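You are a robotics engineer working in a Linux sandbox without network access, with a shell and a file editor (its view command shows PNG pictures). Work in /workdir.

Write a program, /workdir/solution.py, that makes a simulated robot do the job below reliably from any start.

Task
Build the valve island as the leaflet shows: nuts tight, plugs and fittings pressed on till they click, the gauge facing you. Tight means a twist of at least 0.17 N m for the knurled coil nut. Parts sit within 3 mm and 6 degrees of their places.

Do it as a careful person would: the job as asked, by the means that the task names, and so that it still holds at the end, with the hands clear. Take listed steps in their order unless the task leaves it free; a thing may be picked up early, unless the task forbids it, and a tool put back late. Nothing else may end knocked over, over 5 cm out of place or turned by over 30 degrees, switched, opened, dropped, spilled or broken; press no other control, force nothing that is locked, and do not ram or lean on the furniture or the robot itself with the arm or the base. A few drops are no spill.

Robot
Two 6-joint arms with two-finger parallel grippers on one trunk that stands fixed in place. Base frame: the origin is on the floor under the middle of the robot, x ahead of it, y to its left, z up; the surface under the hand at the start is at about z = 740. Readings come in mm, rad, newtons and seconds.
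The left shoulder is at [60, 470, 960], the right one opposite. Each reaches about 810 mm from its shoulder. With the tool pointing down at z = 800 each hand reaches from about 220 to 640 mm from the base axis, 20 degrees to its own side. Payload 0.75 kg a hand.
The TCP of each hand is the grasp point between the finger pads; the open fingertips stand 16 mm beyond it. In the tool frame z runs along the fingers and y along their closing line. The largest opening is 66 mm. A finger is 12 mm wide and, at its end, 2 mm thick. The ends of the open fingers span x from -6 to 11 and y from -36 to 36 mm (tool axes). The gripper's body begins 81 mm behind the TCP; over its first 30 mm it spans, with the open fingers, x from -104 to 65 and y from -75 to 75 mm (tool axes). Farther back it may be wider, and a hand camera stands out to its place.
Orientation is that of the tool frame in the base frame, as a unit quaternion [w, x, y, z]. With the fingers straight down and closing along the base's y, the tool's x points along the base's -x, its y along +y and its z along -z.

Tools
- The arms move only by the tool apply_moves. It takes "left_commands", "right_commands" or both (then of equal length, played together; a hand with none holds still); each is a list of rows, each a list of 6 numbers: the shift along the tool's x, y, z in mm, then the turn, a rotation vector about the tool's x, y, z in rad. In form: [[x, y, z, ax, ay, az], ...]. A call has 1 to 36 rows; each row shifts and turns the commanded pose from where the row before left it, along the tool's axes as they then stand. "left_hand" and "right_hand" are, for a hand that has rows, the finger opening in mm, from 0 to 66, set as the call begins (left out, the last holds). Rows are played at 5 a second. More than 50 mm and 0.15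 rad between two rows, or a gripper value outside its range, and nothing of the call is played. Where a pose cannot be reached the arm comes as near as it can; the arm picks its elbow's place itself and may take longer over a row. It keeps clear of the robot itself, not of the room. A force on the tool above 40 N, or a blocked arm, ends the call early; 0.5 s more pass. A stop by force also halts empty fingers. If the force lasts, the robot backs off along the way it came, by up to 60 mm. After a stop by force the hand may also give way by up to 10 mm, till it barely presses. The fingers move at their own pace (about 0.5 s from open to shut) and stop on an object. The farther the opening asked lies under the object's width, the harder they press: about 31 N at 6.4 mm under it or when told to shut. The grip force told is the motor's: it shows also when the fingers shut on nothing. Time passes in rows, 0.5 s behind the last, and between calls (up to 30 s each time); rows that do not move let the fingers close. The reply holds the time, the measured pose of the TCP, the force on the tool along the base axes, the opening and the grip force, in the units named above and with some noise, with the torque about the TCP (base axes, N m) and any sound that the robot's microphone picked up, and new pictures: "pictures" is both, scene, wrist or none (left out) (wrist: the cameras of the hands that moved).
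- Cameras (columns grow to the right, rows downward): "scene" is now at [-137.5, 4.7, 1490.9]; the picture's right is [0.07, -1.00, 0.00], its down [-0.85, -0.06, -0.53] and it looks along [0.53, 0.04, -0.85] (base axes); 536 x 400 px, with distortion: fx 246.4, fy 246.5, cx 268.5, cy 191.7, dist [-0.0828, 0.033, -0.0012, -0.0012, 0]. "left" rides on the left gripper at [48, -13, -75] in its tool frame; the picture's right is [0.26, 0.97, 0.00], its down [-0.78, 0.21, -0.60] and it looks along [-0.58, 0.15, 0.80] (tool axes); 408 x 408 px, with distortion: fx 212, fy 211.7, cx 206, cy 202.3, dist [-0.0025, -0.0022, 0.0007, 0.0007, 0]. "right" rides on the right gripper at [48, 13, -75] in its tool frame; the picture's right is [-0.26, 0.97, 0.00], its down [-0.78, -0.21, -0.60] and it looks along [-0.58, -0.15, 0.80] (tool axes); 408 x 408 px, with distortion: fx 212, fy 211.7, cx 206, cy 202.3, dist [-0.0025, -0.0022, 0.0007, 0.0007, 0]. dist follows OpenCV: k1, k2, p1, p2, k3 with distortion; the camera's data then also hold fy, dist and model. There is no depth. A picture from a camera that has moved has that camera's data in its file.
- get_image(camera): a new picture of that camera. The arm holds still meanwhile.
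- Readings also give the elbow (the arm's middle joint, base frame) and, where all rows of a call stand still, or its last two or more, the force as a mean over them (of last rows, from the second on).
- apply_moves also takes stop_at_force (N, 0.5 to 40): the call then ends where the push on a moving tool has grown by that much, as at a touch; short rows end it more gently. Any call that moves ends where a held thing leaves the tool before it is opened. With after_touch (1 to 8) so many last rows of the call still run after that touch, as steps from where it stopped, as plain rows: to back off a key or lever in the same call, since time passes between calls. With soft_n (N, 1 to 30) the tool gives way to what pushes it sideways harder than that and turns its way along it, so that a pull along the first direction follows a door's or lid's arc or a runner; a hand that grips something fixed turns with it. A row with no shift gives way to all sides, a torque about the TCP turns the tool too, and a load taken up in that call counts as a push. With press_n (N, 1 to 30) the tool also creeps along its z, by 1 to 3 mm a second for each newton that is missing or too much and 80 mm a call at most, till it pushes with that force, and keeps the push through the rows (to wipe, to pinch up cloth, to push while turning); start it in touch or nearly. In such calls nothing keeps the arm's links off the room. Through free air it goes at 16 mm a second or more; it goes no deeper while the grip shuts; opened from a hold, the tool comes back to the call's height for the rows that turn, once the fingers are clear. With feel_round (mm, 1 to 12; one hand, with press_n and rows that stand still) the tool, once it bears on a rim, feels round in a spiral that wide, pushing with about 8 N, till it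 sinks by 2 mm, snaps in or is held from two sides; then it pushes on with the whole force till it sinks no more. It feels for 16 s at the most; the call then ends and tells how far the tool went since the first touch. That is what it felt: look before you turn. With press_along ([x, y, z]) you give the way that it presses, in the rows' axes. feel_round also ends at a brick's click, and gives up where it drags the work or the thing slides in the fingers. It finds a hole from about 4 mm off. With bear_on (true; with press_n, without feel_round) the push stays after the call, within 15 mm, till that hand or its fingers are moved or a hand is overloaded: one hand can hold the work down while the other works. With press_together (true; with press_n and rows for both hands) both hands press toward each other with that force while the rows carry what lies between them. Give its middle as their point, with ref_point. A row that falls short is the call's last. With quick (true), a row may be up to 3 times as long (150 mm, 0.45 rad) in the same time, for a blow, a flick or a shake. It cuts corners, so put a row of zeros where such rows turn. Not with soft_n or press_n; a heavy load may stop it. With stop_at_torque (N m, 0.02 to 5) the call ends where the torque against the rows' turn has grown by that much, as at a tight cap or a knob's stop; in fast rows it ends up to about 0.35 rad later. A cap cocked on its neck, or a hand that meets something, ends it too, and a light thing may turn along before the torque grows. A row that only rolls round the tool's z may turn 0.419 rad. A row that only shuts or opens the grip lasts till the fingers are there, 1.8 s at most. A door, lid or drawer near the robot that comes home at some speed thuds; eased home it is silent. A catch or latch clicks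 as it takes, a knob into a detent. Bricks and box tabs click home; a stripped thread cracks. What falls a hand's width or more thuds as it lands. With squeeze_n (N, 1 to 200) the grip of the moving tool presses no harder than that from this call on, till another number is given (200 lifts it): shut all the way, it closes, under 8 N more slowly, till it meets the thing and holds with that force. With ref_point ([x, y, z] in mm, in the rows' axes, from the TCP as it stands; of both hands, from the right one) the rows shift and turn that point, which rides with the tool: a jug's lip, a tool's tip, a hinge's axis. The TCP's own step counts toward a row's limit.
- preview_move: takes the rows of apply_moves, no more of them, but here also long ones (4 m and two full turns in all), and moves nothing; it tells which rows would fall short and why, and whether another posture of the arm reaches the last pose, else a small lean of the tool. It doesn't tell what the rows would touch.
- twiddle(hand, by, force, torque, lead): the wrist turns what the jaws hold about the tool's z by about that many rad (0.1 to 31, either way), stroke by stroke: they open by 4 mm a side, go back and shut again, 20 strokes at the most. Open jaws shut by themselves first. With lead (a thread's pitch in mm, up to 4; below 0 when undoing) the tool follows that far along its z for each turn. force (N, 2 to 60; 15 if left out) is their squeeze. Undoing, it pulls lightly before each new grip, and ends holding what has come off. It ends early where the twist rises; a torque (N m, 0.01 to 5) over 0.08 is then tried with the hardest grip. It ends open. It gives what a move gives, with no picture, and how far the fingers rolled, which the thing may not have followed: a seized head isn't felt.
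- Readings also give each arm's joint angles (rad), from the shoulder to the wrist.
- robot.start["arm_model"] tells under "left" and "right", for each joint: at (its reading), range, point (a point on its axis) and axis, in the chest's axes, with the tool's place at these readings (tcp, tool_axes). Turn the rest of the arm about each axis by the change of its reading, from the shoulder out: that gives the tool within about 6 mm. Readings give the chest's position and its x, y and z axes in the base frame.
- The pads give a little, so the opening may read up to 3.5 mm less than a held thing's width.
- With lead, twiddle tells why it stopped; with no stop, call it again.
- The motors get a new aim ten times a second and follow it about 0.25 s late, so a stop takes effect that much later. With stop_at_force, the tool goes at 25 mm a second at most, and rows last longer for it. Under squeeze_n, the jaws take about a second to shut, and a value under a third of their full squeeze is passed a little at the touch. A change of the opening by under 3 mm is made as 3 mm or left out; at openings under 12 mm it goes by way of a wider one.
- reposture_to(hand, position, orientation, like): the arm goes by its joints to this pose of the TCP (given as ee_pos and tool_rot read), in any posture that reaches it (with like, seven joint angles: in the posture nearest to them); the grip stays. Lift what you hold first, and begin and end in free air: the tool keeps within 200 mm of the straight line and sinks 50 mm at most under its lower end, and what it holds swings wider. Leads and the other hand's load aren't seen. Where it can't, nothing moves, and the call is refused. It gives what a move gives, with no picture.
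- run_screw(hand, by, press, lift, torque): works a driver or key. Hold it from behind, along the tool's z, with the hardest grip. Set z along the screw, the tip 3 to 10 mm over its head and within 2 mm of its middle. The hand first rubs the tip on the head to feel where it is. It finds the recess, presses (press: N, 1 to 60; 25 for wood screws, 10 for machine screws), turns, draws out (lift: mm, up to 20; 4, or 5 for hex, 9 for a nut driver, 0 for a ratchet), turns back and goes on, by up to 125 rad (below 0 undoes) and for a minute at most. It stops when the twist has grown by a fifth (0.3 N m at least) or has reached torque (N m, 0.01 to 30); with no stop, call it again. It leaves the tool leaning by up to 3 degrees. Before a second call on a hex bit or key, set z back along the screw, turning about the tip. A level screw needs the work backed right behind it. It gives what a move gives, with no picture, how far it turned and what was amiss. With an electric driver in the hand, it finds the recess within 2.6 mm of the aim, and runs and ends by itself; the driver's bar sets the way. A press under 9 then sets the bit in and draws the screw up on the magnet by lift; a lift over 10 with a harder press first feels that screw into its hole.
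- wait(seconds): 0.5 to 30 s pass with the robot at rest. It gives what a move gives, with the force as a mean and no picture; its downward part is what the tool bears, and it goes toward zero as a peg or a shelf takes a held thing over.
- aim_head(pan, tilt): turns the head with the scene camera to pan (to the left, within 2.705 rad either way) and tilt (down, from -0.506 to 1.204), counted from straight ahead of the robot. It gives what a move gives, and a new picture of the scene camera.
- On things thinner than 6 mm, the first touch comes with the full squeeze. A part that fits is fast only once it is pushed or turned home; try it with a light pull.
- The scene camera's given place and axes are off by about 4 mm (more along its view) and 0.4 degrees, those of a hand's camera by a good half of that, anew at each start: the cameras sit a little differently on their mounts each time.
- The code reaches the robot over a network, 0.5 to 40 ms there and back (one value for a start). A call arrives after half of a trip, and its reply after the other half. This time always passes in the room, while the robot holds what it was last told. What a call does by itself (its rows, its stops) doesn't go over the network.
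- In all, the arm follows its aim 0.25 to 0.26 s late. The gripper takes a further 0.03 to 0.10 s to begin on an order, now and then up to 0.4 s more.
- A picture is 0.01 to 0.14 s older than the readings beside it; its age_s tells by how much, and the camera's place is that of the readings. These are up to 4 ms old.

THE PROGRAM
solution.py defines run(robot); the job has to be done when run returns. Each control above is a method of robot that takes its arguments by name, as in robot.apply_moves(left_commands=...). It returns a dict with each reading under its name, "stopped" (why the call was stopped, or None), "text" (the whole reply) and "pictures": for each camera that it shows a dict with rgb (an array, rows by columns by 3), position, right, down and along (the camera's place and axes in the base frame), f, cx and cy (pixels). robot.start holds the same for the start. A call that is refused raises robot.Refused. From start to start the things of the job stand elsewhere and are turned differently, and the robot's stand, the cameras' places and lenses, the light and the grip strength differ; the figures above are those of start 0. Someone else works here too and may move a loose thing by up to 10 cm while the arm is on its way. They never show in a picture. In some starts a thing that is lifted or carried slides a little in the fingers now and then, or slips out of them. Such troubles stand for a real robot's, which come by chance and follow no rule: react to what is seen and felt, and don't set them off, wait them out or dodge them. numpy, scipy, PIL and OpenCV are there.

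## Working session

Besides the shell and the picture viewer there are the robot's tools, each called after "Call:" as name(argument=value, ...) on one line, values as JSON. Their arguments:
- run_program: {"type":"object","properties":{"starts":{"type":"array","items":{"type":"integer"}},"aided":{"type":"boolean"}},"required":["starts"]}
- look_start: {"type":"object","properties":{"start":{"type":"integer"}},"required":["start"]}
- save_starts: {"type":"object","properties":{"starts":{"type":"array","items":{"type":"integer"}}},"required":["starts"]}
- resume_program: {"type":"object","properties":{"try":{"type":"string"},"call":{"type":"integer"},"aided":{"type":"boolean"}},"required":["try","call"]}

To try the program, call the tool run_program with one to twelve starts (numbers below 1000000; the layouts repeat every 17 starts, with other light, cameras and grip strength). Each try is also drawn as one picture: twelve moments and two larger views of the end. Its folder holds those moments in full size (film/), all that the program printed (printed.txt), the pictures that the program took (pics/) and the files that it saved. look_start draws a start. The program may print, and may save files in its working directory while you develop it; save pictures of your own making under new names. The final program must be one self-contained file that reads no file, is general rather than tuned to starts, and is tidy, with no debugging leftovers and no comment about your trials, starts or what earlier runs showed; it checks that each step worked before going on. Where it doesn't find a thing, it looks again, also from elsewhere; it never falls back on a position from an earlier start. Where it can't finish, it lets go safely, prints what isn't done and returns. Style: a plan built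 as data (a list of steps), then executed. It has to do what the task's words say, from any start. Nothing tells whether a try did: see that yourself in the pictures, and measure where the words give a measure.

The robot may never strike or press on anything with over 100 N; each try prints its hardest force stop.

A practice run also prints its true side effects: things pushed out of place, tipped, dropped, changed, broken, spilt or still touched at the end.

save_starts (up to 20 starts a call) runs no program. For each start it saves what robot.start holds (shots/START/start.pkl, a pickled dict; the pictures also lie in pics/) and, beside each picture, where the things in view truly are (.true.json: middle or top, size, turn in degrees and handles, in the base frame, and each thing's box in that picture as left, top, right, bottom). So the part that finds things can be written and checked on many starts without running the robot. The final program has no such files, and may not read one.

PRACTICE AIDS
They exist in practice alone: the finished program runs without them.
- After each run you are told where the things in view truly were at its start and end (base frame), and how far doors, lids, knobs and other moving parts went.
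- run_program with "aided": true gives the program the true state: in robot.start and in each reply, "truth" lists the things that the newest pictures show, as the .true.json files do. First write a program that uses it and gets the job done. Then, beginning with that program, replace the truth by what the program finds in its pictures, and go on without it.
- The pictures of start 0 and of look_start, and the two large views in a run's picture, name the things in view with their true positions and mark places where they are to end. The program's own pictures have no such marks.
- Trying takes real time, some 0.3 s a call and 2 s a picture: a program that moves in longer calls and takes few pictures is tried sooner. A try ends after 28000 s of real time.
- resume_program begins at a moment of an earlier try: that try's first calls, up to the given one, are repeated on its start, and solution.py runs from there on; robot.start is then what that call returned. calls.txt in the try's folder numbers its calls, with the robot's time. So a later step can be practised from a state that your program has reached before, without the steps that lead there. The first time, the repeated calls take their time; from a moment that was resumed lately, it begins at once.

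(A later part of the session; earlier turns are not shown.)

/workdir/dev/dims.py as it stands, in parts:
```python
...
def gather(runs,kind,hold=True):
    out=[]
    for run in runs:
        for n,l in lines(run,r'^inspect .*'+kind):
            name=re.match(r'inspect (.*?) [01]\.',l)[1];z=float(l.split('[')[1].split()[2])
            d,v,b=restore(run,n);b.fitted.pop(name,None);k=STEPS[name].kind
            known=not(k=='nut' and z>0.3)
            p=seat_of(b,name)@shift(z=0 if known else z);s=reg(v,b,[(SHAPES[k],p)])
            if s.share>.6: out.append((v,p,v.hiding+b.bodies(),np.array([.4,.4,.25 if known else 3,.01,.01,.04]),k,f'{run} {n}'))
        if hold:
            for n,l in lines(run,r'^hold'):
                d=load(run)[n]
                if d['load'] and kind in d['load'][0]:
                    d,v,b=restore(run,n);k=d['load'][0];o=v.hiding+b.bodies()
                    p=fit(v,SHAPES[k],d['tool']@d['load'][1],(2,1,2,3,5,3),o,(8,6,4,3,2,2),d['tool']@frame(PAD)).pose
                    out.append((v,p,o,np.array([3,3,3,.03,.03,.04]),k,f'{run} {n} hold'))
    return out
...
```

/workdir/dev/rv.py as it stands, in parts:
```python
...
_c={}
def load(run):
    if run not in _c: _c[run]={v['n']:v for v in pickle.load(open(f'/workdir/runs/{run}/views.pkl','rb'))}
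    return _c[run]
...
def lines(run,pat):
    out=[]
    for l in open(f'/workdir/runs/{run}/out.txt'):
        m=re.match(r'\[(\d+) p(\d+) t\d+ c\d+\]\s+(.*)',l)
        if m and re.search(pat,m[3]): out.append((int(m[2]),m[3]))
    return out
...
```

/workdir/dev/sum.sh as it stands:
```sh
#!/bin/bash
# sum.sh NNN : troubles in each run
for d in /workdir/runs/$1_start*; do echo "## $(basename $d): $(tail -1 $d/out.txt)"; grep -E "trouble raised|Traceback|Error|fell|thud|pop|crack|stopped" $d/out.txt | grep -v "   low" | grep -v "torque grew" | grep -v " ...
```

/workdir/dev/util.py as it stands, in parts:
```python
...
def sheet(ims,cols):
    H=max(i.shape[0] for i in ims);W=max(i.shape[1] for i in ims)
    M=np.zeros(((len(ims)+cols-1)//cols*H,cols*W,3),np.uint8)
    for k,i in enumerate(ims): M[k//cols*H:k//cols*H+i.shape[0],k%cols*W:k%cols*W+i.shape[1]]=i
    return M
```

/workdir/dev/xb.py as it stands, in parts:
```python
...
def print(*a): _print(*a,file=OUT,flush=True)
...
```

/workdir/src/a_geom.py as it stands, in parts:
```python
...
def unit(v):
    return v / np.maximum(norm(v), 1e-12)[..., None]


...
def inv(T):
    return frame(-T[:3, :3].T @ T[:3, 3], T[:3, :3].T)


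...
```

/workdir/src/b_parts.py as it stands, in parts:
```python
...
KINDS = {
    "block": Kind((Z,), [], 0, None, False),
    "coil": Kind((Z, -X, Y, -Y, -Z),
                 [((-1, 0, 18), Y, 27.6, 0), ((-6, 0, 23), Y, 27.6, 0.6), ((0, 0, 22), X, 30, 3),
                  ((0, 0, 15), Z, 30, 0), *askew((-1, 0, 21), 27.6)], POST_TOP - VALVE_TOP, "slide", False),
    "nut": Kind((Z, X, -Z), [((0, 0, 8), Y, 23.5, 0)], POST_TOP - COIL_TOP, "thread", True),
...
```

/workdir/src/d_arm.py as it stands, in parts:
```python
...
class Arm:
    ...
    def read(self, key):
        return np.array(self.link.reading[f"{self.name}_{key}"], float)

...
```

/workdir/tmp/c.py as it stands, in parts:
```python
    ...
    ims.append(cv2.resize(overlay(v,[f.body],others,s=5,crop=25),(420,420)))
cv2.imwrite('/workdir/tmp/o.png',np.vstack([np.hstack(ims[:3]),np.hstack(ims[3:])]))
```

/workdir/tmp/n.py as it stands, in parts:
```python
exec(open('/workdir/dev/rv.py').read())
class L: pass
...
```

Call:
run_program(starts=[11,12,13,14,15,16,17,18])

```text
start 11: the program ran to its end; ended at 385 s after 220 calls; force stops 0; side effects: none; picture: runs/027_start11/film.png
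truly, at the start (base frame, mm): blue valve middle [377.0, 0.0, 753.0], turned -126.0 degrees; solenoid coil middle [626.0, 259.0, 755.0], turned -74.0 degrees; green valve middle [388.0, 159.0, 753.0], turned -90.0 degrees; solenoid coil middle [675.0, 186.0, 755.0], turned -82.0 degrees; red valve middle [508.0, 243.0, 753.0], turned -78.0 degrees; solenoid coil middle [536.0, 123.0, 755.0], turned -64.0 degrees; knurled coil nut middle [368.0, -164.0, 748.0], turned 51.0 degrees; coil plug middle [468.0, -203.0, 754.0], turned -73.0 degrees; knurled coil nut middle [385.0, -288.0, 748.0], turned 60.0 degrees; coil plug middle [516.0, -300.0, 754.0], turned -116.0 degrees; knurled coil nut middle [446.0, -373.0, 748.0], turned 94.0 degrees; coil plug middle [489.0, -246.0, 754.0], turned -88.0 degrees; bronze silencer middle [592.0, -262.0, 770.0], turned -70.0 degrees; bronze silencer middle [617.0, -328.0, 770.0], turned -70.0 degrees; stem elbow middle [647.0, -249.0, 765.0], turned -70.0 degrees; pressure gauge middle [669.0, -308.0, 778.0], turned -70.0 degrees
truly, at the end (base frame, mm): blue valve middle [577.0, 2.0, 781.0], turned -89.0 degrees; solenoid coil middle [626.0, 259.0, 755.0], turned -74.0 degrees; green valve middle [461.0, 26.0, 763.0], turned -1.0 degrees; solenoid coil middle [675.0, 186.0, 755.0], turned -82.0 degrees; red valve middle [508.0, 243.0, 753.0], turned -78.0 degrees; solenoid coil middle [475.0, 64.0, 755.0], turned -72.0 degrees; knurled coil nut middle [368.0, -164.0, 748.0], turned 51.0 degrees; coil plug middle [468.0, -203.0, 754.0], turned -73.0 degrees; knurled coil nut middle [385.0, -288.0, 748.0], turned 60.0 degrees; coil plug middle [516.0, -300.0, 754.0], turned -116.0 degrees; knurled coil nut middle [446.0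, -373.0, 748.0], turned 94.0 degrees; coil plug middle [489.0, -246.0, 754.0], turned -88.0 degrees; bronze silencer middle [592.0, -262.0, 770.0], turned -70.0 degrees; bronze silencer middle [617.0, -328.0, 770.0], turned -70.0 degrees; stem elbow middle [647.0, -249.0, 765.0], turned -70.0 degrees; pressure gauge middle [669.0, -308.0, 778.0], turned -70.0 degrees
Stopped: fit green valve: the green valve is not where it was.
Not done: fit green valve, fit red valve, fit blue coil, fit green coil, fit red coil, fit blue nut, tighten blue nut, fit green nut, tighten green nut, fit red nut, tighten red nut, fit blue plug, fit green plug, fit red plug, fit rear left silencer, fit front left silencer, fit front right elbow, fit rear right gauge.

start 12: the program ran to its end; ended at 2114 s after 1136 calls; force stops 0; side effects: none; picture: runs/027_start12/film.png
truly, at the start (base frame, mm): blue valve middle [427.0, 125.0, 753.0], turned -123.0 degrees; solenoid coil middle [588.0, 290.0, 755.0], turned -103.0 degrees; green valve middle [408.0, 252.0, 753.0], turned -122.0 degrees; solenoid coil middle [516.0, 142.0, 755.0], turned -97.0 degrees; red valve middle [503.0, 202.0, 753.0], turned -116.0 degrees; solenoid coil middle [596.0, 132.0, 755.0], turned -90.0 degrees; knurled coil nut middle [443.0, -189.0, 748.0], turned 67.0 degrees; coil plug middle [431.0, -108.0, 754.0], turned -82.0 degrees; knurled coil nut middle [385.0, -254.0, 748.0], turned 102.0 degrees; coil plug middle [517.0, -275.0, 754.0], turned -116.0 degrees; knurled coil nut middle [445.0, -281.0, 748.0], turned 88.0 degrees; coil plug middle [482.0, -355.0, 754.0], turned -89.0 degrees; bronze silencer middle [629.0, -264.0, 770.0], turned -99.0 degrees; bronze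 silencer middle [618.0, -333.0, 770.0], turned -99.0 degrees; stem elbow middle [683.0, -279.0, 765.0], turned -99.0 degrees; pressure gauge middle [674.0, -342.0, 778.0], turned -99.0 degrees
truly, at the end (base frame, mm): blue valve middle [577.0, 3.0, 781.0], turned -90.0 degrees; solenoid coil middle [576.0, -52.0, 809.0], turned -89.0 degrees; green valve middle [577.0, -52.0, 781.0], turned -90.0 degrees; solenoid coil middle [576.0, 3.0, 809.0], turned -90.0 degrees; red valve middle [577.0, -107.0, 781.0], turned -90.0 degrees; solenoid coil middle [576.0, -107.0, 809.0], turned -90.0 degrees; knurled coil nut middle [591.0, 2.0, 832.0], turned 150.0 degrees; coil plug middle [553.0, -52.0, 819.0], turned -91.0 degrees; knurled coil nut middle [591.0, -53.0, 832.0], turned -161.0 degrees; coil plug middle [554.0, 3.0, 819.0], turned -91.0 degrees; knurled coil nut middle [591.0, -108.0, 832.0], turned 165.0 degrees; coil plug middle [553.0, -107.0, 819.0], turned -90.0 degrees; bronze silencer middle [555.0, 52.0, 791.0], turned -50.0 degrees; bronze silencer middle [599.0, 52.0, 791.0], turned -107.0 degrees; stem elbow middle [551.0, -164.0, 786.0], turned -90.0 degrees; pressure gauge middle [603.0, -158.0, 800.0], turned -90.0 degrees
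The valve island is built.

start 13: the program ran to its end; ended at 1828 s after 980 calls; force stops 0; side effects: none; picture: runs/027_start13/film.png
truly, at the start (base frame, mm): blue valve middle [410.0, 76.0, 753.0], turned -89.0 degrees; solenoid coil middle [669.0, 291.0, 755.0], turned -95.0 degrees; green valve middle [460.0, 136.0, 753.0], turned -96.0 degrees; solenoid coil middle [587.0, 206.0, 755.0], turned -94.0 degrees; red valve middle [496.0, 228.0, 753.0], turned -120.0 degrees; solenoid coil middle [586.0, 149.0, 755.0], turned -113.0 degrees; knurled coil nut middle [364.0, -157.0, 748.0], turned 99.0 degrees; coil plug middle [467.0, -198.0, 754.0], turned -72.0 degrees; knurled coil nut middle [436.0, -256.0, 748.0], turned 68.0 degrees; coil plug middle [460.0, -322.0, 754.0], turned -52.0 degrees; knurled coil nut middle [404.0, -369.0, 748.0], turned 92.0 degrees; coil plug middle [527.0, -266.0, 754.0], turned -112.0 degrees; bronze silencer middle [618.0, -276.0, 770.0], turned -80.0 degrees; bronze silencer middle [631.0, -344.0, 770.0], turned -80.0 degrees; stem elbow middle [675.0, -272.0, 765.0], turned -80.0 degrees; pressure gauge middle [686.0, -335.0, 778.0], turned -80.0 degrees
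truly, at the end (base frame, mm): blue valve middle [577.0, 3.0, 781.0], turned -90.0 degrees; solenoid coil middle [576.0, -107.0, 809.0], turned -90.0 degrees; green valve middle [577.0, -52.0, 781.0], turned -90.0 degrees; solenoid coil middle [576.0, 3.0, 809.0], turned -89.0 degrees; red valve middle [577.0, -108.0, 781.0], turned -90.0 degrees; solenoid coil middle [576.0, -52.0, 809.0], turned -90.0 degrees; knurled coil nut middle [591.0, 2.0, 832.0], turned 5.0 degrees; coil plug middle [553.0, -52.0, 819.0], turned -90.0 degrees; knurled coil nut middle [591.0, -53.0, 832.0], turned -11.0 degrees; coil plug middle [553.0, -107.0, 819.0], turned -91.0 degrees; knurled coil nut middle [591.0, -108.0, 832.0], turned -170.0 degrees; coil plug middle [553.0, 2.0, 819.0], turned -88.0 degrees; bronze silencer middle [599.0, 53.0, 791.0], turned -115.0 degrees; bronze silencer middle [555.0, 52.0, 791.0], turned -9.0 degrees; stem elbow middle [551.0, -164.0, 786.0], turned -89.0 degrees; pressure gauge middle [603.0, -157.0, 800.0], turned -90.0 degrees
The valve island is built.

start 14: the program ran to its end; ended at 2171 s after 1238 calls; force stops 0; side effects: none; picture: runs/027_start14/film.png
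truly, at the start (base frame, mm): blue valve middle [418.0, 67.0, 753.0], turned -52.0 degrees; solenoid coil middle [587.0, 266.0, 755.0], turned -87.0 degrees; green valve middle [367.0, 199.0, 753.0], turned -87.0 degrees; solenoid coil middle [628.0, 196.0, 755.0], turned -103.0 degrees; red valve middle [486.0, 139.0, 753.0], turned -99.0 degrees; solenoid coil middle [626.0, 115.0, 755.0], turned -111.0 degrees; knurled coil nut middle [356.0, -133.0, 748.0], turned 94.0 degrees; coil plug middle [492.0, -215.0, 754.0], turned -95.0 degrees; knurled coil nut middle [475.0, -260.0, 748.0], turned 93.0 degrees; coil plug middle [465.0, -318.0, 754.0], turned -90.0 degrees; knurled coil nut middle [398.0, -270.0, 748.0], turned 108.0 degrees; coil plug middle [524.0, -298.0, 754.0], turned -74.0 degrees; bronze silencer middle [604.0, -240.0, 770.0], turned -82.0 degrees; bronze silencer middle [614.0, -309.0, 770.0], turned -82.0 degrees; stem elbow middle [660.0, -239.0, 765.0], turned -82.0 degrees; pressure gauge middle [669.0, -301.0, 778.0], turned -82.0 degrees
truly, at the end (base frame, mm): blue valve middle [577.0, 3.0, 781.0], turned -89.0 degrees; solenoid coil middle [575.0, 3.0, 809.0], turned -90.0 degrees; green valve middle [577.0, -53.0, 781.0], turned -90.0 degrees; solenoid coil middle [575.0, -107.0, 809.0], turned -90.0 degrees; red valve middle [577.0, -107.0, 781.0], turned -90.0 degrees; solenoid coil middle [576.0, -52.0, 809.0], turned -90.0 degrees; knurled coil nut middle [591.0, 3.0, 832.0], turned -4.0 degrees; coil plug middle [553.0, 3.0, 819.0], turned -89.0 degrees; knurled coil nut middle [591.0, -52.0, 832.0], turned 11.0 degrees; coil plug middle [553.0, -52.0, 819.0], turned -90.0 degrees; knurled coil nut middle [591.0,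 -107.0, 832.0], turned 2.0 degrees; coil plug middle [553.0, -107.0, 819.0], turned -90.0 degrees; bronze silencer middle [599.0, 53.0, 791.0], turned 126.0 degrees; bronze silencer middle [555.0, 53.0, 791.0], turned -20.0 degrees; stem elbow middle [551.0, -164.0, 786.0], turned -89.0 degrees; pressure gauge middle [651.0, -251.0, 774.0], turned -29.0 degrees
Stopped: fit rear right gauge: no gauge is to be seen.
Not done: fit rear right gauge.

start 15: the program ran to its end; ended at 1817 s after 968 calls; force stops 0; side effects: none; picture: runs/027_start15/film.png
truly, at the start (base frame, mm): blue valve middle [408.0, 20.0, 753.0], turned -76.0 degrees; solenoid coil middle [614.0, 264.0, 755.0], turned -120.0 degrees; green valve middle [486.0, 283.0, 753.0], turned -108.0 degrees; solenoid coil middle [495.0, 91.0, 755.0], turned -116.0 degrees; red valve middle [456.0, 166.0, 753.0], turned -104.0 degrees; solenoid coil middle [580.0, 123.0, 755.0], turned -113.0 degrees; knurled coil nut middle [447.0, -230.0, 748.0], turned 79.0 degrees; coil plug middle [489.0, -140.0, 754.0], turned -83.0 degrees; knurled coil nut middle [367.0, -200.0, 748.0], turned 119.0 degrees; coil plug middle [479.0, -285.0, 754.0], turned -123.0 degrees; knurled coil nut middle [346.0, -276.0, 748.0], turned 92.0 degrees; coil plug middle [496.0, -340.0, 754.0], turned -121.0 degrees; bronze silencer middle [600.0, -278.0, 770.0], turned -93.0 degrees; bronze silencer middle [596.0, -348.0, 770.0], turned -93.0 degrees; stem elbow middle [655.0, -287.0, 765.0], turned -93.0 degrees; pressure gauge middle [652.0, -351.0, 778.0], turned -93.0 degrees
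truly, at the end (base frame, mm): blue valve middle [577.0, 3.0, 781.0], turned -90.0 degrees; solenoid coil middle [575.0, -107.0, 809.0], turned -90.0 degrees; green valve middle [577.0, -53.0, 781.0], turned -90.0 degrees; solenoid coil middle [576.0, 2.0, 809.0], turned -90.0 degrees; red valve middle [577.0, -107.0, 781.0], turned -90.0 degrees; solenoid coil middle [576.0, -52.0, 809.0], turned -90.0 degrees; knurled coil nut middle [591.0, 2.0, 832.0], turned 2.0 degrees; coil plug middle [553.0, -107.0, 819.0], turned -90.0 degrees; knurled coil nut middle [591.0, -53.0, 832.0], turned 27.0 degrees; coil plug middle [553.0, 2.0, 819.0], turned -89.0 degrees; knurled coil nut middle [591.0, -108.0, 832.0], turned -170.0 degrees; coil plug middle [553.0, -52.0, 819.0], turned -90.0 degrees; bronze silencer middle [555.0, 53.0, 791.0], turned -30.0 degrees; bronze silencer middle [599.0, 53.0, 791.0], turned -108.0 degrees; stem elbow middle [551.0, -164.0, 786.0], turned -90.0 degrees; pressure gauge middle [603.0, -158.0, 800.0], turned -90.0 degrees
The valve island is built.

start 16: the program ran to its end; ended at 2007 s after 1071 calls; force stops 0; side effects: none; picture: runs/027_start16/film.png
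truly, at the start (base frame, mm): blue valve middle [418.0, 32.0, 753.0], turned -106.0 degrees; solenoid coil middle [572.0, 283.0, 755.0], turned -88.0 degrees; green valve middle [358.0, 162.0, 753.0], turned -107.0 degrees; solenoid coil middle [617.0, 207.0, 755.0], turned -107.0 degrees; red valve middle [499.0, 143.0, 753.0], turned -98.0 degrees; solenoid coil middle [592.0, 113.0, 755.0], turned -97.0 degrees; knurled coil nut middle [405.0, -194.0, 748.0], turned 72.0 degrees; coil plug middle [498.0, -260.0, 754.0], turned -90.0 degrees; knurled coil nut middle [408.0, -246.0, 748.0], turned 123.0 degrees; coil plug middle [525.0, -315.0, 754.0], turned -112.0 degrees; knurled coil nut middle [382.0, -330.0, 748.0], turned 98.0 degrees; coil plug middle [521.0, -373.0, 754.0], turned -78.0 degrees; bronze silencer middle [592.0, -265.0, 770.0], turned -66.0 degrees; bronze silencer middle [621.0, -329.0, 770.0], turned -66.0 degrees; stem elbow middle [646.0, -248.0, 765.0], turned -66.0 degrees; pressure gauge middle [672.0, -306.0, 778.0], turned -66.0 degrees
truly, at the end (base frame, mm): blue valve middle [577.0, 2.0, 781.0], turned -89.0 degrees; solenoid coil middle [576.0, -52.0, 809.0], turned -90.0 degrees; green valve middle [577.0, -53.0, 781.0], turned -90.0 degrees; solenoid coil middle [575.0, -108.0, 809.0], turned -90.0 degrees; red valve middle [577.0, -108.0, 781.0], turned -90.0 degrees; solenoid coil middle [575.0, 2.0, 809.0], turned -89.0 degrees; knurled coil nut middle [591.0, -53.0, 832.0], turned -24.0 degrees; coil plug middle [553.0, 2.0, 819.0], turned -90.0 degrees; knurled coil nut middle [591.0, -107.0, 832.0], turned 39.0 degrees; coil plug middle [553.0, -52.0, 819.0], turned -90.0 degrees; knurled coil nut middle [591.0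, 3.0, 832.0], turned 5.0 degrees; coil plug middle [553.0, -108.0, 819.0], turned -91.0 degrees; bronze silencer middle [599.0, 53.0, 791.0], turned 139.0 degrees; bronze silencer middle [555.0, 53.0, 791.0], turned -1.0 degrees; stem elbow middle [551.0, -164.0, 786.0], turned -90.0 degrees; pressure gauge middle [603.0, -158.0, 800.0], turned -90.0 degrees
The valve island is built.

start 17: the program ran to its end; ended at 1815 s after 999 calls; force stops 0; side effects: none; picture: runs/027_start17/film.png
truly, at the start (base frame, mm): blue valve middle [379.0, 102.0, 753.0], turned -88.0 degrees; solenoid coil middle [624.0, 258.0, 755.0], turned -58.0 degrees; green valve middle [394.0, 237.0, 753.0], turned -106.0 degrees; solenoid coil middle [471.0, 71.0, 755.0], turned -78.0 degrees; red valve middle [377.0, 147.0, 753.0], turned -90.0 degrees; solenoid coil middle [585.0, 139.0, 755.0], turned -113.0 degrees; knurled coil nut middle [397.0, -219.0, 748.0], turned 121.0 degrees; coil plug middle [464.0, -199.0, 754.0], turned -125.0 degrees; knurled coil nut middle [477.0, -314.0, 748.0], turned 72.0 degrees; coil plug middle [527.0, -311.0, 754.0], turned -113.0 degrees; knurled coil nut middle [445.0, -249.0, 748.0], turned 88.0 degrees; coil plug middle [499.0, -247.0, 754.0], turned -75.0 degrees; bronze silencer middle [605.0, -249.0, 770.0], turned -68.0 degrees; bronze silencer middle [631.0, -315.0, 770.0], turned -68.0 degrees; stem elbow middle [660.0, -235.0, 765.0], turned -68.0 degrees; pressure gauge middle [683.0, -294.0, 778.0], turned -68.0 degrees
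truly, at the end (base frame, mm): blue valve middle [577.0, 3.0, 781.0], turned -90.0 degrees; solenoid coil middle [576.0, -107.0, 809.0], turned -90.0 degrees; green valve middle [577.0, -52.0, 781.0], turned -90.0 degrees; solenoid coil middle [576.0, 3.0, 809.0], turned -90.0 degrees; red valve middle [577.0, -107.0, 781.0], turned -90.0 degrees; solenoid coil middle [575.0, -52.0, 809.0], turned -89.0 degrees; knurled coil nut middle [591.0, -107.0, 832.0], turned 24.0 degrees; coil plug middle [554.0, 3.0, 819.0], turned -91.0 degrees; knurled coil nut middle [591.0, -52.0, 832.0], turned -178.0 degrees; coil plug middle [553.0, -53.0, 819.0], turned -90.0 degrees; knurled coil nut middle [591.0, 3.0, 832.0], turned 17.0 degrees; coil plug middle [553.0, -107.0, 819.0], turned -91.0 degrees; bronze silencer middle [599.0, 53.0, 791.0], turned 130.0 degrees; bronze silencer middle [555.0, 53.0, 791.0], turned -10.0 degrees; stem elbow middle [551.0, -164.0, 786.0], turned -89.0 degrees; pressure gauge middle [603.0, -157.0, 800.0], turned -90.0 degrees
The valve island is built.

start 18: the program ran to its end; ended at 1880 s after 1032 calls; force stops 0; side effects: none; picture: runs/027_start18/film.png
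truly, at the start (base frame, mm): blue valve middle [479.0, 92.0, 753.0], turned -80.0 degrees; solenoid coil middle [474.0, 220.0, 755.0], turned -80.0 degrees; green valve middle [445.0, 284.0, 753.0], turned -108.0 degrees; solenoid coil middle [658.0, 199.0, 755.0], turned -123.0 degrees; red valve middle [363.0, 74.0, 753.0], turned -112.0 degrees; solenoid coil middle [565.0, 182.0, 755.0], turned -72.0 degrees; knurled coil nut middle [472.0, -158.0, 748.0], turned 124.0 degrees; coil plug middle [407.0, -117.0, 754.0], turned -52.0 degrees; knurled coil nut middle [432.0, -252.0, 748.0], turned 54.0 degrees; coil plug middle [483.0, -305.0, 754.0], turned -85.0 degrees; knurled coil nut middle [407.0, -354.0, 748.0], turned 116.0 degrees; coil plug middle [517.0, -249.0, 754.0], turned -80.0 degrees; bronze silencer middle [599.0, -267.0, 770.0], turned -69.0 degrees; bronze silencer middle [624.0, -332.0, 770.0], turned -69.0 degrees; stem elbow middle [654.0, -253.0, 765.0], turned -69.0 degrees; pressure gauge middle [676.0, -313.0, 778.0], turned -69.0 degrees
truly, at the end (base frame, mm): blue valve middle [577.0, 3.0, 781.0], turned -90.0 degrees; solenoid coil middle [576.0, 3.0, 809.0], turned -88.0 degrees; green valve middle [577.0, -53.0, 781.0], turned -89.0 degrees; solenoid coil middle [576.0, -53.0, 809.0], turned -89.0 degrees; red valve middle [577.0, -108.0, 781.0], turned -90.0 degrees; solenoid coil middle [576.0, -107.0, 809.0], turned -90.0 degrees; knurled coil nut middle [591.0, 2.0, 832.0], turned -157.0 degrees; coil plug middle [553.0, -107.0, 819.0], turned -90.0 degrees; knurled coil nut middle [591.0, -53.0, 832.0], turned -126.0 degrees; coil plug middle [553.0, -53.0, 819.0], turned -91.0 degrees; knurled coil nut middle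 [591.0, -108.0, 832.0], turned -4.0 degrees; coil plug middle [553.0, 2.0, 819.0], turned -89.0 degrees; bronze silencer middle [599.0, 53.0, 791.0], turned -117.0 degrees; bronze silencer middle [555.0, 52.0, 791.0], turned 0.0 degrees; stem elbow middle [551.0, -164.0, 786.0], turned -90.0 degrees; pressure gauge middle [603.0, -157.0, 800.0], turned -90.0 degrees
The valve island is built.
```

```bash
cd /workdir; dev/sum.sh 027 12 | cut -c1-120; awk '/===== fit green valve/,/END/' runs/027_start11/out.txt | cut -c1-150 | grep -v "   low" | head -60
```

```text
## 027_start11: [220 p40 t385 c35] END
[111 p19 t186 c15]   trouble raised: the green valve is not where it was
[127 p22 t222 c19]   trouble raised: the green valve is not where it was
[142 p25 t248 c21]   trouble raised: the green valve is not where it was
[157 p28 t274 c24]   trouble raised: the green valve is not where it was
[172 p31 t300 c26]   trouble raised: the green valve is not where it was
[187 p34 t326 c29]   trouble raised: the green valve is not where it was
[202 p37 t352 c32]   trouble raised: the green valve is not where it was
[217 p40 t378 c34]   trouble raised: the green valve is not where it was
[218 p40 t380 c34]   trouble raised: fit green valve: the green valve is not where it was
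## 027_start12: [1136 p136 t2114 c58] END
[482 p67 t784 c34]   trouble raised: the nut does not go on
[482 p67 t784 c34]   trouble raised: a pose is out of the right arm's reach
[482 p67 t784 c34]   trouble raised: a pose is out of the right arm's reach
[482 p67 t784 c34]   trouble raised: a pose is out of the right arm's reach
[656 p80 t1169 c38]   trouble raised: the nut is not where it was
[801 p94 t1507 c44]   trouble raised: the nut is not where it was
## 027_start13: [980 p112 t1828 c47] END
[150 p24 t249 c17]   trouble raised: the red valve is not where it was
## 027_start14: [1238 p171 t2171 c82] END
[975 p108 t1795 c46]   >> apply_moves stopped in row 6 (right hand): the held thing left the tool; the commanded pose is
[975 p108 t1795 c46] TROUBLE the right arm was stopped in row 6 (right hand): the held thing left the tool; the commande
[1013 p117 t1849 c52]   trouble raised: no gauge is to be seen
[1050 p126 t1901 c57]   trouble raised: no gauge is to be seen
[1087 p135 t1954 c61]   trouble raised: no gauge is to be seen
[1124 p144 t2006 c66]   trouble raised: no gauge is to be seen
[1161 p153 t2059 c72]   trouble raised: no gauge is to be seen
[1198 p162 t2112 c77]   trouble raised: no gauge is to be seen
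[1235 p171 t2165 c82]   trouble raised: no gauge is to be seen
[1236 p171 t2167 c82]   trouble raised: fit rear right gauge: no gauge is to be seen
## 027_start15: [968 p112 t1817 c49] END
## 027_start16: [1071 p120 t2007 c50] END
[408 p57 t684 c28]   trouble raised: the nut does not go on
[408 p57 t684 c28]   trouble raised: a pose is out of the left arm's reach
[408 p57 t684 c28]   trouble raised: a pose is out of the left arm's reach
[408 p57 t684 c28]   trouble raised: a pose is out of the left arm's reach
## 027_start17: [999 p113 t1815 c48] END
## 027_start18: [1032 p117 t1880 c49] END
[213 p31 t349 c20]   >> apply_moves stopped in row 6 (left hand): the held thing left the tool; the commanded pose is no
[213 p31 t349 c20] TROUBLE the left arm was stopped in row 6 (left hand): the held thing left the tool; the commanded po
[88 p16 t148 c12] ===== fit green valve
[88 p16 t148 c12] STEP fit green valve 0
[88 p16 t148 c13] take green valve left 11.5 [387.35 152.16 739.55] [-5.  0. 17.] False
[92 p17 t155 c13]   match green valve 1.0 (array([385.26, 152.78, 738.83]), 0, 0)
[92 p17 t155 c13] lost coil
[92 p17 t155 c14]   match coil 0.23 (array([737.82, 148.28, 739.98]), 49, 0)
[92 p17 t155 c14]   match coil 0.17 (array([400.38, 186.1 , 740.04]), 59, 0)
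[94 p17 t159 c14]   miss [ 0.3  -0.44 -1.  ]
[95 p17 t160 c14]   shut 27.2 32.8
[96 p17 t161 c14] put down green valve [440.    44.1  740.05] 11.3
[99 p17 t168 c14]   settle [ 0.2 -0.8  0.1]
[100 p18 t168 c14]   hold 0.92 141 [ 0.3   0.15  0.28 -0.07  1.    0.13]
[102 p18 t172 c14]   landed [-8.07 -4.23 13.37 -1.26  1.38 -0.18]
[105 p18 t176 c14] take green valve right 2.0 [444.23  36.03 740.05] [-5.  0. 17.] True
[111 p19 t186 c14]   match green valve 0.37 (array([447.41,  30.69, 739.83]), 89, 0)
[111 p19 t186 c14] lost green valve
[111 p19 t186 c15]   match coil 0.18 (array([480.67,  -1.69, 740.48]), -97, 0)
[111 p19 t186 c15]   trouble raised: the green valve is not where it was
[111 p19 t186 c15] TROUBLE the green valve is not where it was
[112 p19 t188 c15] STEP fit green valve 1
[115 p19 t194 c15]   settle [-0.4 -0.5 -0.1]
[120 p20 t208 c15]   settle [-0.6 -0.3  0.2]
[121 p21 t208 c15]   register False 0.85 1065 [-0.98 -1.65  1.22  0.21 -0.08  0.21]
[121 p21 t208 c16]   match coil 0.69 (array([474.64,  62.68, 739.83]), 17, 0)
[121 p21 t208 c18]   match green valve 0.58 (array([450.9 ,  30.46, 740.19]), 83, 0)
[121 p21 t208 c18] take green valve right 2.2 [450.9   30.46 740.19] [-5.  0. 17.] True
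[127 p22 t222 c18]   match green valve 0.34 (array([447.6 ,  -2.57, 740.85]), -98, 0)
[127 p22 t222 c18] lost green valve
[127 p22 t222 c19]   match green valve 0.32 (array([448.51,   0.86, 739.54]), -98, 0)
[127 p22 t222 c19]   trouble raised: the green valve is not where it was
[127 p22 t222 c19] TROUBLE the green valve is not where it was
[128 p22 t224 c19] STEP fit green valve 2
[131 p22 t229 c19]   settle [-0.3 -0.4  0.5]
[136 p24 t235 c19]   register False 0.88 1126 [-0.73 -1.27  0.55  0.13 -0.06  0.17]
[136 p24 t235 c21]   match green valve 0.6 (array([451.01,  30.7 , 740.21]), 83, 0)
[136 p24 t235 c21] take green valve right 2.2 [451.01  30.7  740.21] [-5.  0. 17.] True
[142 p25 t248 c21]   match green valve 0.28 (array([451.77,  24.72, 740.  ]), 82, 0)
[142 p25 t248 c21] lost green valve
[142 p25 t248 c21]   match green valve 0.33 (array([448.7 ,   1.43, 739.23]), -98, 0)
[142 p25 t248 c21]   trouble raised: the green valve is not where it was
[142 p25 t248 c21] TROUBLE the green valve is not where it was
[143 p25 t250 c21] STEP fit green valve 3
[146 p25 t256 c21]   settle [-0.4 -0.2 -0.4]
[151 p27 t261 c22]   register False 0.88 1131 [-0.7  -0.81  0.69  0.17 -0.05  0.12]
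[151 p27 t261 c23]   match green valve 0.61 (array([451.1 ,  30.75, 740.25]), 83, 0)
[151 p27 t261 c23] take green valve right 2.2 [451.1   30.75 740.25] [-5.  0. 17.] True
[156 p27 t274 c23]   settle [ 0.3  0.4 -0.5]
[157 p28 t274 c23]   match green valve 0.28 (array([452.58,  30.51, 741.37]), 81, 0)
[157 p28 t274 c23] lost green valve
[157 p28 t274 c24]   match green valve 0.29 (array([448.68,   1.  , 739.49]), -99, 0)
[157 p28 t274 c24]   trouble raised: the green valve is not where it was
[157 p28 t274 c24] TROUBLE the green valve is not where it was
[158 p28 t276 c24] STEP fit green valve 4
[165 p29 t287 c24]   settle [ 0.4 -0.2  0.3]
[166 p30 t287 c24]   register False 0.88 1120 [-0.67 -0.78  0.4   0.14 -0.03  0.14]
[166 p30 t287 c26]   match green valve 0.63 (array([451.05,  30.82, 740.32]), 83, 0)
[166 p30 t287 c26] take green valve right 2.2 [451.05  30.82 740.32] [-5.  0. 17.] True
[172 p31 t300 c26]   match green valve 0.29 (array([451.69,  24.84, 740.21]), 82, 0)
[172 p31 t300 c26] lost green valve
[172 p31 t300 c26]   match green valve 0.34 (array([448.2 ,   0.61, 740.  ]), -98, 0)
```

```bash
cd /workdir && cat > tmp/v.py <<'E'
exec(open('/workdir/dev/rv.py').read())
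ims=[]
for a in sys.argv[1:]:
    run,ns=a.split(':')
    for n in ns.split(','):
        d=load(run)[int(n)];im=d['pic']['rgb'][...,::-1]
        im=(im[::-1,::-1] if d['arm']!='scene' else cv2.resize(im[40:240,168:368],(408,408),interpolation=cv2.INTER_CUBIC)).copy()
        cv2.putText(im,f'{run} {n}',(3,14),0,0.5,(255,0,0),1);ims.append(im)
cv2.imwrite('/workdir/tmp/o.png',sheet(ims,3))
E
python tmp/v.py 027_start14:109,110,111 027_start11:17,18,19; awk '/===== fit blue nut/,/===== tighten blue nut/' runs/027_start16/out.txt | cut -c1-140 | head -64
```

```text
[345 p49 t568 c25] ===== fit blue nut
[345 p49 t568 c25] STEP fit blue nut 0
[345 p49 t568 c25] take nut right 5.2 [ 380.92 -327.21  739.66] [0. 0. 8.] True
[349 p50 t576 c25]   match nut 0.63 (array([ 382.39, -328.35,  739.65]), 100, 0)
[351 p50 t580 c25]   miss [-0.03 -0.53 -0.25]
[352 p50 t581 c25]   shut 22.2 33.1
[358 p51 t595 c26]   hold 0.77 20 [-2.18 -0.78  6.46  0.43  9.66  0.26]
[358 p51 t595 c26]   register False 0.74 316 [ 0.67  0.84  0.89 -0.2   0.48  0.02]
[358 p51 t595 c26] put down nut [400.  -30.  739.8] 14.5
[361 p51 t602 c26]   settle [-0.6 -0.6 -0.7]
[362 p52 t602 c26]   hold 0.72 28 [ 0.72  0.17 -2.36 -0.02 -0.46  0.01]
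[364 p52 t604 c26]   landed [ 0.73 -0.4  -3.1  -0.14  0.08  0.14]
[367 p52 t608 c26] take nut left 4.8 [400.02 -30.83 739.8 ] [0. 0. 8.] True
[373 p53 t621 c27]   match nut 0.97 (array([398.94, -31.3 , 737.85]), -110, 0)
[375 p53 t624 c27]   miss [ 0.98 -0.31 -0.05]
[376 p53 t626 c27]   shut 22.6 32.9
[381 p54 t635 c27]   hold 0.86 63 [-1.11  0.39  0.33 -0.13 -0.5   0.19]
[381 p54 t635 c27]   register False 0.77 479 [-0.6   0.75 -0.37 -0.27 -0.25 -0.28]
[384 p55 t637 c27]   hold 0.9 61 [-0.15  0.07  0.53 -0.06  0.63  0.06]
[384 p55 t637 c27]   register False 0.79 677 [ 0.15 -0.05  0.22 -0.07 -0.02 -0.12]
[385 p55 t638 c27]    low [-0.23  0.91 13.23] [-0.01 -0.49] 0 0 [ 2.  -1.3  2.2] 22.6 []
[386 p55 t641 c27]    low [ 1.56  0.12 10.96] [ 0.08 -0.86] 0 0 [-7.4 10.3  1.8] 22.6 []
[387 p55 t644 c27]    low [ 2.03  0.05 10.38] [-0.55 -0.91] 1 0 [ 11.5 -13.9  -2.6] 22.6 []
[388 p55 t646 c27]    low [ 0.99  0.93 11.53] [-1.36 -0.93] 2 2 [ 12.8 -11.4  -2.3] 22.6 []
[389 p55 t648 c27]    low [-0.36  0.74 11.95] [-1.75 -1.3 ] 3 3 [-7.4 10.3  5.5] 22.6 []
[390 p55 t651 c27]    low [-0.46  0.56 11.99] [-1.61 -1.59] 4 4 [  9.2 -11.4  -0.9] 22.6 []
[393 p56 t654 c27]   hold 0.91 64 [-0.06 -0.03  0.19  0.14 -0.09 -0.13]
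[393 p56 t654 c27]   register False 0.76 666 [-0.06 -0.08 -0.1  -0.2  -0.15 -0.09]
[394 p56 t655 c27]    low [ 0.44  1.65 11.81] [ 0.48 -0.95] 0 0 [-8.6 10.2  1.8] 22.6 []
[395 p56 t658 c27]    low [ 1.9  -0.27 10.64] [ 0.3  -1.61] 0 0 [-9.4 11.7  2.4] 22.6 []
[396 p56 t660 c27]    low [ 1.71  0.09 10.6 ] [-0.46 -1.51] 1 0 [ 12.1 -14.1  -2.8] 22.6 []
[397 p56 t663 c27]    low [ 1.31  0.88 11.52] [-1.14 -1.54] 2 2 [ 13.3 -13.1  -1.9] 22.6 []
[398 p56 t665 c27]    low [-0.16  0.22 11.49] [-1.67 -1.89] 3 3 [-7.6 10.1  5.2] 22.6 []
[399 p56 t668 c27]    low [-0.44  0.06 11.55] [-1.6  -1.98] 4 4 [  8.  -10.8   0.2] 22.6 []
[402 p57 t671 c27]   hold 0.92 65 [ 0.04 -0.01 -0.   -0.03 -0.01  0.03]
[402 p57 t671 c27]   register False 0.77 681 [-0.02  0.33  0.09 -0.01 -0.06 -0.05]
[403 p57 t672 c28]    low [-0.51  0.99 11.59] [ 0.56 -0.55] 0 0 [-10.5  11.6   2.8] 22.6 []
[404 p57 t674 c28]    low [ 1.96  0.14 10.59] [ 0.76 -0.94] 1 0 [-8.4 10.3  3.6] 22.6 []
[405 p57 t677 c28]    low [ 1.34  0.37 11.26] [-0.02 -1.  ] 2 2 [ 12.4 -13.6  -2.6] 22.6 []
[406 p57 t680 c28]    low [ 0.84  0.72 11.78] [-0.56 -1.15] 3 3 [ 9.9 -9.5 -0.8] 22.6 []
[407 p57 t682 c28]    low [ 0.09  0.52 11.75] [-0.9  -1.43] 4 4 [-7.1 10.1  6. ] 22.6 []
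[408 p57 t684 c28]   trouble raised: the nut does not go on
[408 p57 t684 c28] TROUBLE the nut does not go on
[408 p57 t684 c28]   trouble raised: a pose is out of the left arm's reach
[408 p57 t684 c28]   trouble raised: a pose is out of the left arm's reach
[408 p57 t684 c28]   trouble raised: a pose is out of the left arm's reach
[408 p57 t684 c28] STEP fit blue nut 1
[411 p57 t687 c28]   settle [ 0.1 -0.4  1.3]
[412 p58 t687 c28]   hold 0.89 63 [ 0.08 -0.06 -0.07  0.19 -0.05 -0.17]
[412 p58 t687 c28]   register False 0.77 509 [-0.45  0.39  0.01 -0.12 -0.29 -0.18]
[415 p59 t690 c28]   hold 0.93 65 [-0.07  0.03  0.12 -0.09  0.06  0.09]
[415 p59 t690 c28]   register False 0.76 668 [-0.18 -0.15  0.12 -0.16 -0.16 -0.03]
[416 p59 t691 c28]    low [-0.12  1.58 11.67] [ 0.15 -0.63] 0 0 [1.1 0.2 2.8] 22.6 []
[417 p59 t693 c28]    low [ 1.85  0.36 11.15] [ 0.2  -1.26] 1 0 [-8.3 10.4  1.4] 22.6 []
[418 p59 t696 c28]    low [-0.2  -1.57 11.67] [-0.54 -1.4 ] 2 2 [ 10.5 -12.6  -0.2] 22.6 []
[419 p59 t698 c28]    low [ 0.5  -0.52 11.6 ] [-0.46 -0.77] 3 3 [ 11.3 -12.4   0.4] 22.6 []
[420 p59 t701 c28]    low [ 0.08 -0.33 11.55] [-0.66 -0.56] 4 4 [-8.4  9.9  6.7] 22.6 []
[423 p60 t704 c28]   hold 0.91 64 [-0.   -0.02  0.05  0.08 -0.14 -0.07]
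[423 p60 t704 c28]   register False 0.75 653 [ 0.15 -0.12  0.02 -0.05 -0.03 -0.07]
[424 p60 t705 c28]    low [ 0.01  0.7  11.6 ] [ 0.13 -0.29] 0 0 [-8.7 11.   1. ] 22.6 []
[425 p60 t708 c28]    low [ 1.7   0.55 10.68] [ 0.13 -0.57] 1 0 [-7.1  9.5  1.7] 22.6 []
[426 p60 t710 c28]    low [ 0.49  0.47 11.54] [-0.55 -0.78] 2 2 [  9.9 -12.2  -1.8] 22.6 []
[427 p60 t713 c28]    low [2.33 0.35 8.52] [-0.75 -0.97] 0 3 [ 14.8 -14.7  -4. ] 22.6 []
[431 p60 t719 c28] lost nut
```

View /workdir/tmp/o.png

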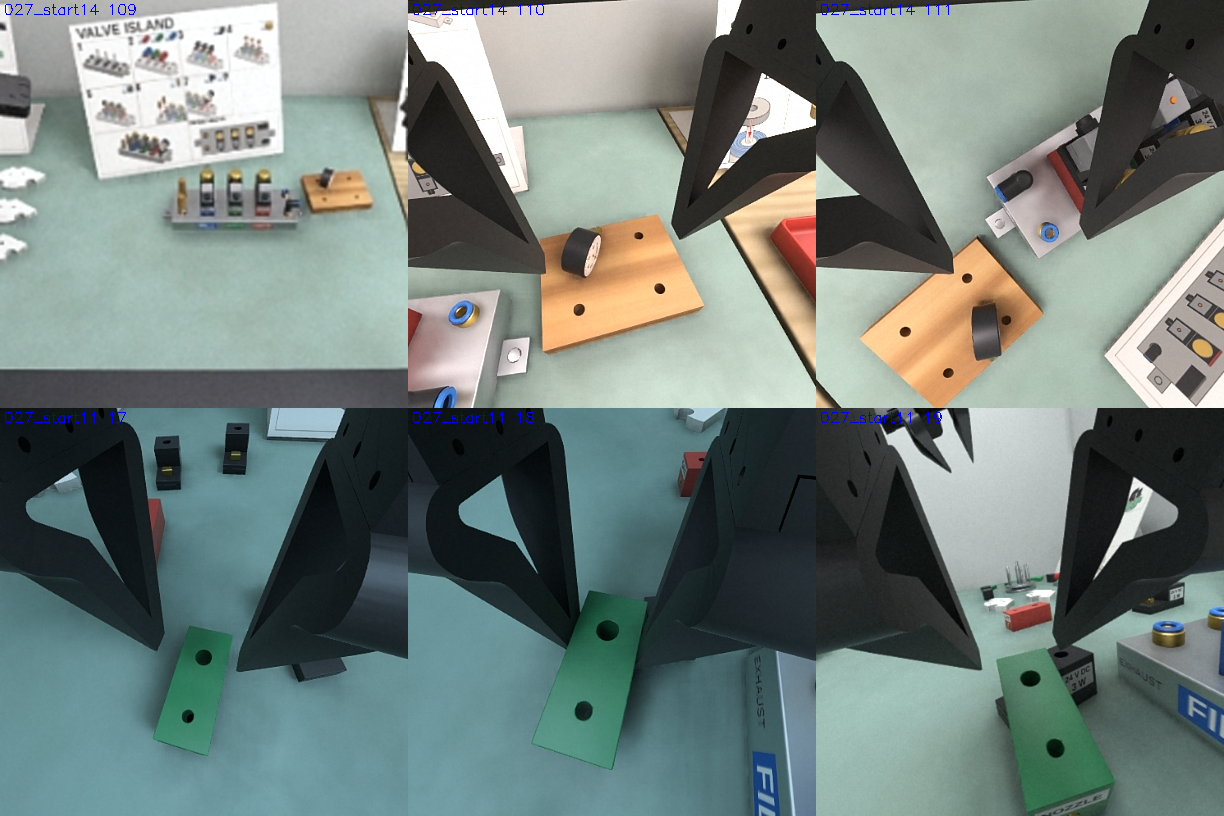

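```bash
cd /workdir && cat > tmp/b.py <<'E'
exec(open('/workdir/dev/rv.py').read())
import collections
R=collections.defaultdict(list)
for f in sorted(sum((glob.glob(f'/workdir/runs/{p}_start*') for p in sys.argv[1:]),[])):
    run=f.split('/')[-1];V=load(run);by=collections.defaultdict(list)
    for n,t in lines(run,'^low'):
        by[n].append(np.array(t[t.index('[')+1:t.index(']')].split(),float))
    for n,os_ in by.items():
        d=V[n]
        if not d['load']: continue
        k,held=d['load'];eng=[o for o in os_ if o[2]<KINDS[k].mouth-2]
        if not eng: continue
        o=np.mean(eng[:2],0)*[1,1,0];t=held[:3,:3]@o
        cam=(inv(d['tool'])@d['pose'])[:3,3];away=held[:3,3]-cam;up=held[:3,2];away=unit(away-up*(away@up))
        R[k.split()[-1],d['arm']].append((t@away,t@np.cross(up,away),len(os_),run[2:]+f'p{n}'))
    _c.clear()
for k,v in sorted(R.items()):
    a=np.array([x[:2] for x in v]);w=sorted(v,key=lambda x:-np.hypot(*x[:2]))[:3]
    print(k,len(v),'mean',a.mean(0),'sd',a.std(0),[(round(x[0],1).item(),round(x[1],1).item(),x[2],x[3]) for x in w])
E
python tmp/b.py 025 026 027; awk '/===== fit blue nut/,/===== tighten blue nut/' runs/027_start12/out.txt | cut -c1-110 | grep -v register| head -42; grep -B4 "nut is not where" runs/027_start12/out.txt | cut -c1-140 | head -14
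```

```text
('coil', 'left') 18 mean [0.23 0.23] sd [0.35 0.44] [(0.2, 1.0, 10, '7_start17p33'), (0.6, 0.8, 11, '5_start1p34'), (0.7, 0.7, 10, '6_start8p31')]
('coil', 'right') 36 mean [-0.31  0.  ] sd [0.33 0.5 ] [(-0.5, -1.0, 11, '5_start2p48'), (-0.7, -0.8, 10, '7_start12p53'), (-0.5, 0.9, 10, '6_start5p40')]
('elbow', 'right') 18 mean [ 0.36 -0.17] sd [0.51 0.28] [(-1.4, -0.2, 9, '7_start12p131'), (0.8, -0.6, 10, '6_start5p107'), (0.9, -0.2, 9, '5_start2p108')]
('gauge', 'right') 17 mean [0.22 0.01] sd [0.45 0.41] [(1.7, 1.0, 7, '6_start4p110'), (0.2, 0.8, 7, '6_start5p111'), (0.8, -0.0, 7, '5_start2p112')]
('nut', 'left') 1 mean [2.36 0.03] sd [0. 0.] [(2.4, 0.0, 4, '7_start16p60')]
('nut', 'right') 53 mean [ 1.3 -0.1] sd [0.52 0.25] [(2.5, 0.0, 3, '6_start10p65'), (2.4, -0.3, 3, '7_start18p80'), (2.2, -0.5, 3, '6_start7p75')]
('plug', 'right') 54 mean [-0.11  0.31] sd [0.6  0.44] [(-1.7, 1.1, 5, '5_start2p86'), (-1.7, 0.6, 6, '6_start8p82'), (1.0, 0.9, 8, '6_start6p88')]
('silencer', 'left') 18 mean [ 0.01 -0.04] sd [0.63 0.31] [(1.4, -0.6, 6, '6_start6p98'), (1.3, -0.4, 6, '7_start14p98'), (-1.0, -0.2, 6, '5_start0p97')]
('silencer', 'right') 18 mean [-0.3   0.06] sd [0.6  0.26] [(-1.6, -0.6, 8, '6_start8p100'), (-1.4, 0.0, 10, '5_start3p110'), (-1.0, -0.1, 8, '6_start6p102')]
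('valve', 'left') 17 mean [-0.01  0.15] sd [0.28 0.53] [(-0.6, -0.8, 15, '7_start18p14'), (-0.2, -0.9, 16, '6_start6p14'), (0.1, 0.8, 14, '7_start13p14')]
('valve', 'right') 39 mean [ 0.09 -0.34] sd [0.42 0.5 ] [(1.2, 1.3, 14, '6_start5p28'), (1.3, 0.5, 14, '6_start10p26'), (1.3, -0.3, 15, '6_start4p28')]
[444 p62 t716 c33] ===== fit blue nut
[444 p62 t716 c33] STEP fit blue nut 0
[444 p62 t716 c33] take nut right 5.0 [ 448.35 -195.22  739.52] [0. 0. 8.] True
[447 p62 t723 c33]   settle [-0.5 -0.9 -1.3]
[448 p63 t723 c33]   match nut 1.0 (array([ 449.5 , -199.37,  738.09]), -40, 0)
[450 p63 t726 c33]   miss [0.72 0.39 0.01]
[451 p63 t727 c33]   shut 22.2 32.9
[456 p64 t737 c33]   hold 0.92 65 [-0.7  -0.4  -0.06  0.53 -0.2  -0.56]
[459 p65 t740 c34]   hold 0.91 63 [-0.36 -0.    0.38 -0.03 -0.54  0.01]
[460 p65 t741 c34]    low [ 0.38  1.26 11.87] [-0.04 -0.45] 0 0 [-10.5  -6.7   2.1] 22.2 []
[461 p65 t743 c34]    low [ 1.37 -0.61 11.15] [-0.19 -0.96] 1 0 [-10.3  -7.1   2.7] 22.2 []
[462 p65 t746 c34]    low [ 0.02 -0.29 11.78] [-0.74 -0.71] 2 2 [14.6  9.2 -1. ] 22.2 []
[463 p65 t748 c34]    low [-0.21  0.04 11.8 ] [-0.75 -0.6 ] 3 3 [12.1 10.7 -0.9] 22.2 []
[464 p65 t751 c34]    low [ 1.05 -0.33 11.34] [-0.67 -0.61] 4 4 [-8.5 -4.8  4.9] 22.2 []
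[467 p66 t754 c34]   hold 0.9 64 [-0.01  0.08  0.1  -0.05  0.03  0.04]
[468 p66 t755 c34]    low [-0.32  0.61 13.14] [ 0.09 -0.14] 0 0 [1.3 1.4 2.5] 22.2 []
[469 p66 t757 c34]    low [ 1.32 -0.06 11.24] [ 0.22 -0.38] 0 0 [-7.6 -6.2  2.2] 22.2 []
[470 p66 t760 c34]    low [ 1.6  -0.36 10.44] [-0.31 -0.35] 1 0 [ 9.5  7.  -1.7] 22.2 []
[471 p66 t763 c34]    low [ 1.24 -0.06 11.26] [-0.94 -0.21] 2 2 [ 9.1  8.  -2.4] 22.2 []
[472 p66 t765 c34]    low [ 1.34  0.06 11.37] [-1.44 -0.19] 3 3 [-10.3  -5.6   3.9] 22.2 []
[473 p66 t768 c34]    low [-0.99  0.57 11.88] [-1.97 -0.21] 4 4 [12.7  8.7 -0.4] 22.2 []
[475 p66 t771 c34]   settle [ 0.3 -0.4  0.4]
[476 p67 t771 c34]   hold 0.89 63 [ 0.02 -0.    0.02 -0.01 -0.08  0.  ]
[477 p67 t772 c34]    low [ 0.23  0.21 12.23] [ 0.4  -0.15] 0 0 [-11.1  -7.3   2.2] 22.2 []
[478 p67 t774 c34]    low [ 1.41 -0.25 11.24] [ 0.31 -0.24] 1 0 [-10.8  -8.7   2.5] 22.2 []
[479 p67 t777 c34]    low [ 1.14 -0.04 11.24] [-0.25 -0.14] 2 2 [11.7 10.  -2.1] 22.2 []
[480 p67 t779 c34]    low [ 1.17  0.15 11.45] [-0.71 -0.12] 3 3 [14.9 11.8 -1.4] 22.2 []
[481 p67 t782 c34]    low [ 1.22  0.09 11.6 ] [-1.18 -0.18] 4 4 [-8.6 -6.4  6. ] 22.2 []
[482 p67 t784 c34]   trouble raised: the nut does not go on
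[482 p67 t784 c34] TROUBLE the nut does not go on
[482 p67 t784 c34]   trouble raised: a pose is out of the right arm's reach
[482 p67 t784 c34]   trouble raised: a pose is out of the right arm's reach
[482 p67 t784 c34]   trouble raised: a pose is out of the right arm's reach
[482 p67 t784 c34] STEP fit blue nut 1
[485 p67 t787 c34]   settle [0.3 0.  0.5]
[486 p68 t787 c34]   hold 0.9 63 [ 0.36 -0.15 -0.43  0.24  0.51 -0.2 ]
[489 p69 t790 c34]   hold 0.89 62 [-0.23  0.13  0.2  -0.09 -0.52  0.08]
[490 p69 t791 c34]    low [ 0.32  0.68 12.52] [-0.24 -0.37] 0 0 [-9.9 -6.2  1.9] 22.2 []
[491 p69 t793 c34]    low [ 1.24  0.08 11.27] [-0.37 -0.64] 0 0 [-12.3  -7.3   1.7] 22.2 []
[492 p69 t796 c34]    low [ 1.36 -0.44 10.4 ] [-0.86 -0.68] 1 0 [13.9 11.2 -2. ] 22.2 []
[493 p69 t798 c34]    low [ 0.64  0.12 11.31] [-1.4 -0.5] 2 2 [14.4 11.5 -1.3] 22.2 []
[494 p69 t801 c34]    low [-0.34 -0.2  11.87] [-1.66 -0.55] 3 3 [-4.4 -3.2  6.9] 22.2 []
[650 p79 t1158 c38] take nut right 4.0 [ 448.91 -288.89  739.71] [0. 0. 8.] True
[656 p80 t1169 c38]   match nut 0.0 (array([ 454.84, -296.32,  739.7 ]), -60, 0)
[656 p80 t1169 c38] lost nut
[656 p80 t1169 c38]   match nut 0.42 (array([ 462.47, -239.  ,  739.74]), 0, 0)
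[656 p80 t1169 c38]   trouble raised: the nut is not where it was
[656 p80 t1169 c38] TROUBLE the nut is not where it was
--
[800 p93 t1507 c43]   settle [0.4 0.1 0.3]
[801 p94 t1507 c43]   match nut 0.45 (array([ 462.61, -238.67,  753.46]), -59, 180)
[801 p94 t1507 c43] lost nut
[801 p94 t1507 c44]   match nut 0.64 (array([ 462.28, -238.76,  739.32]), 0, 0)
[801 p94 t1507 c44]   trouble raised: the nut is not where it was
[801 p94 t1507 c44] TROUBLE the nut is not where it was
```

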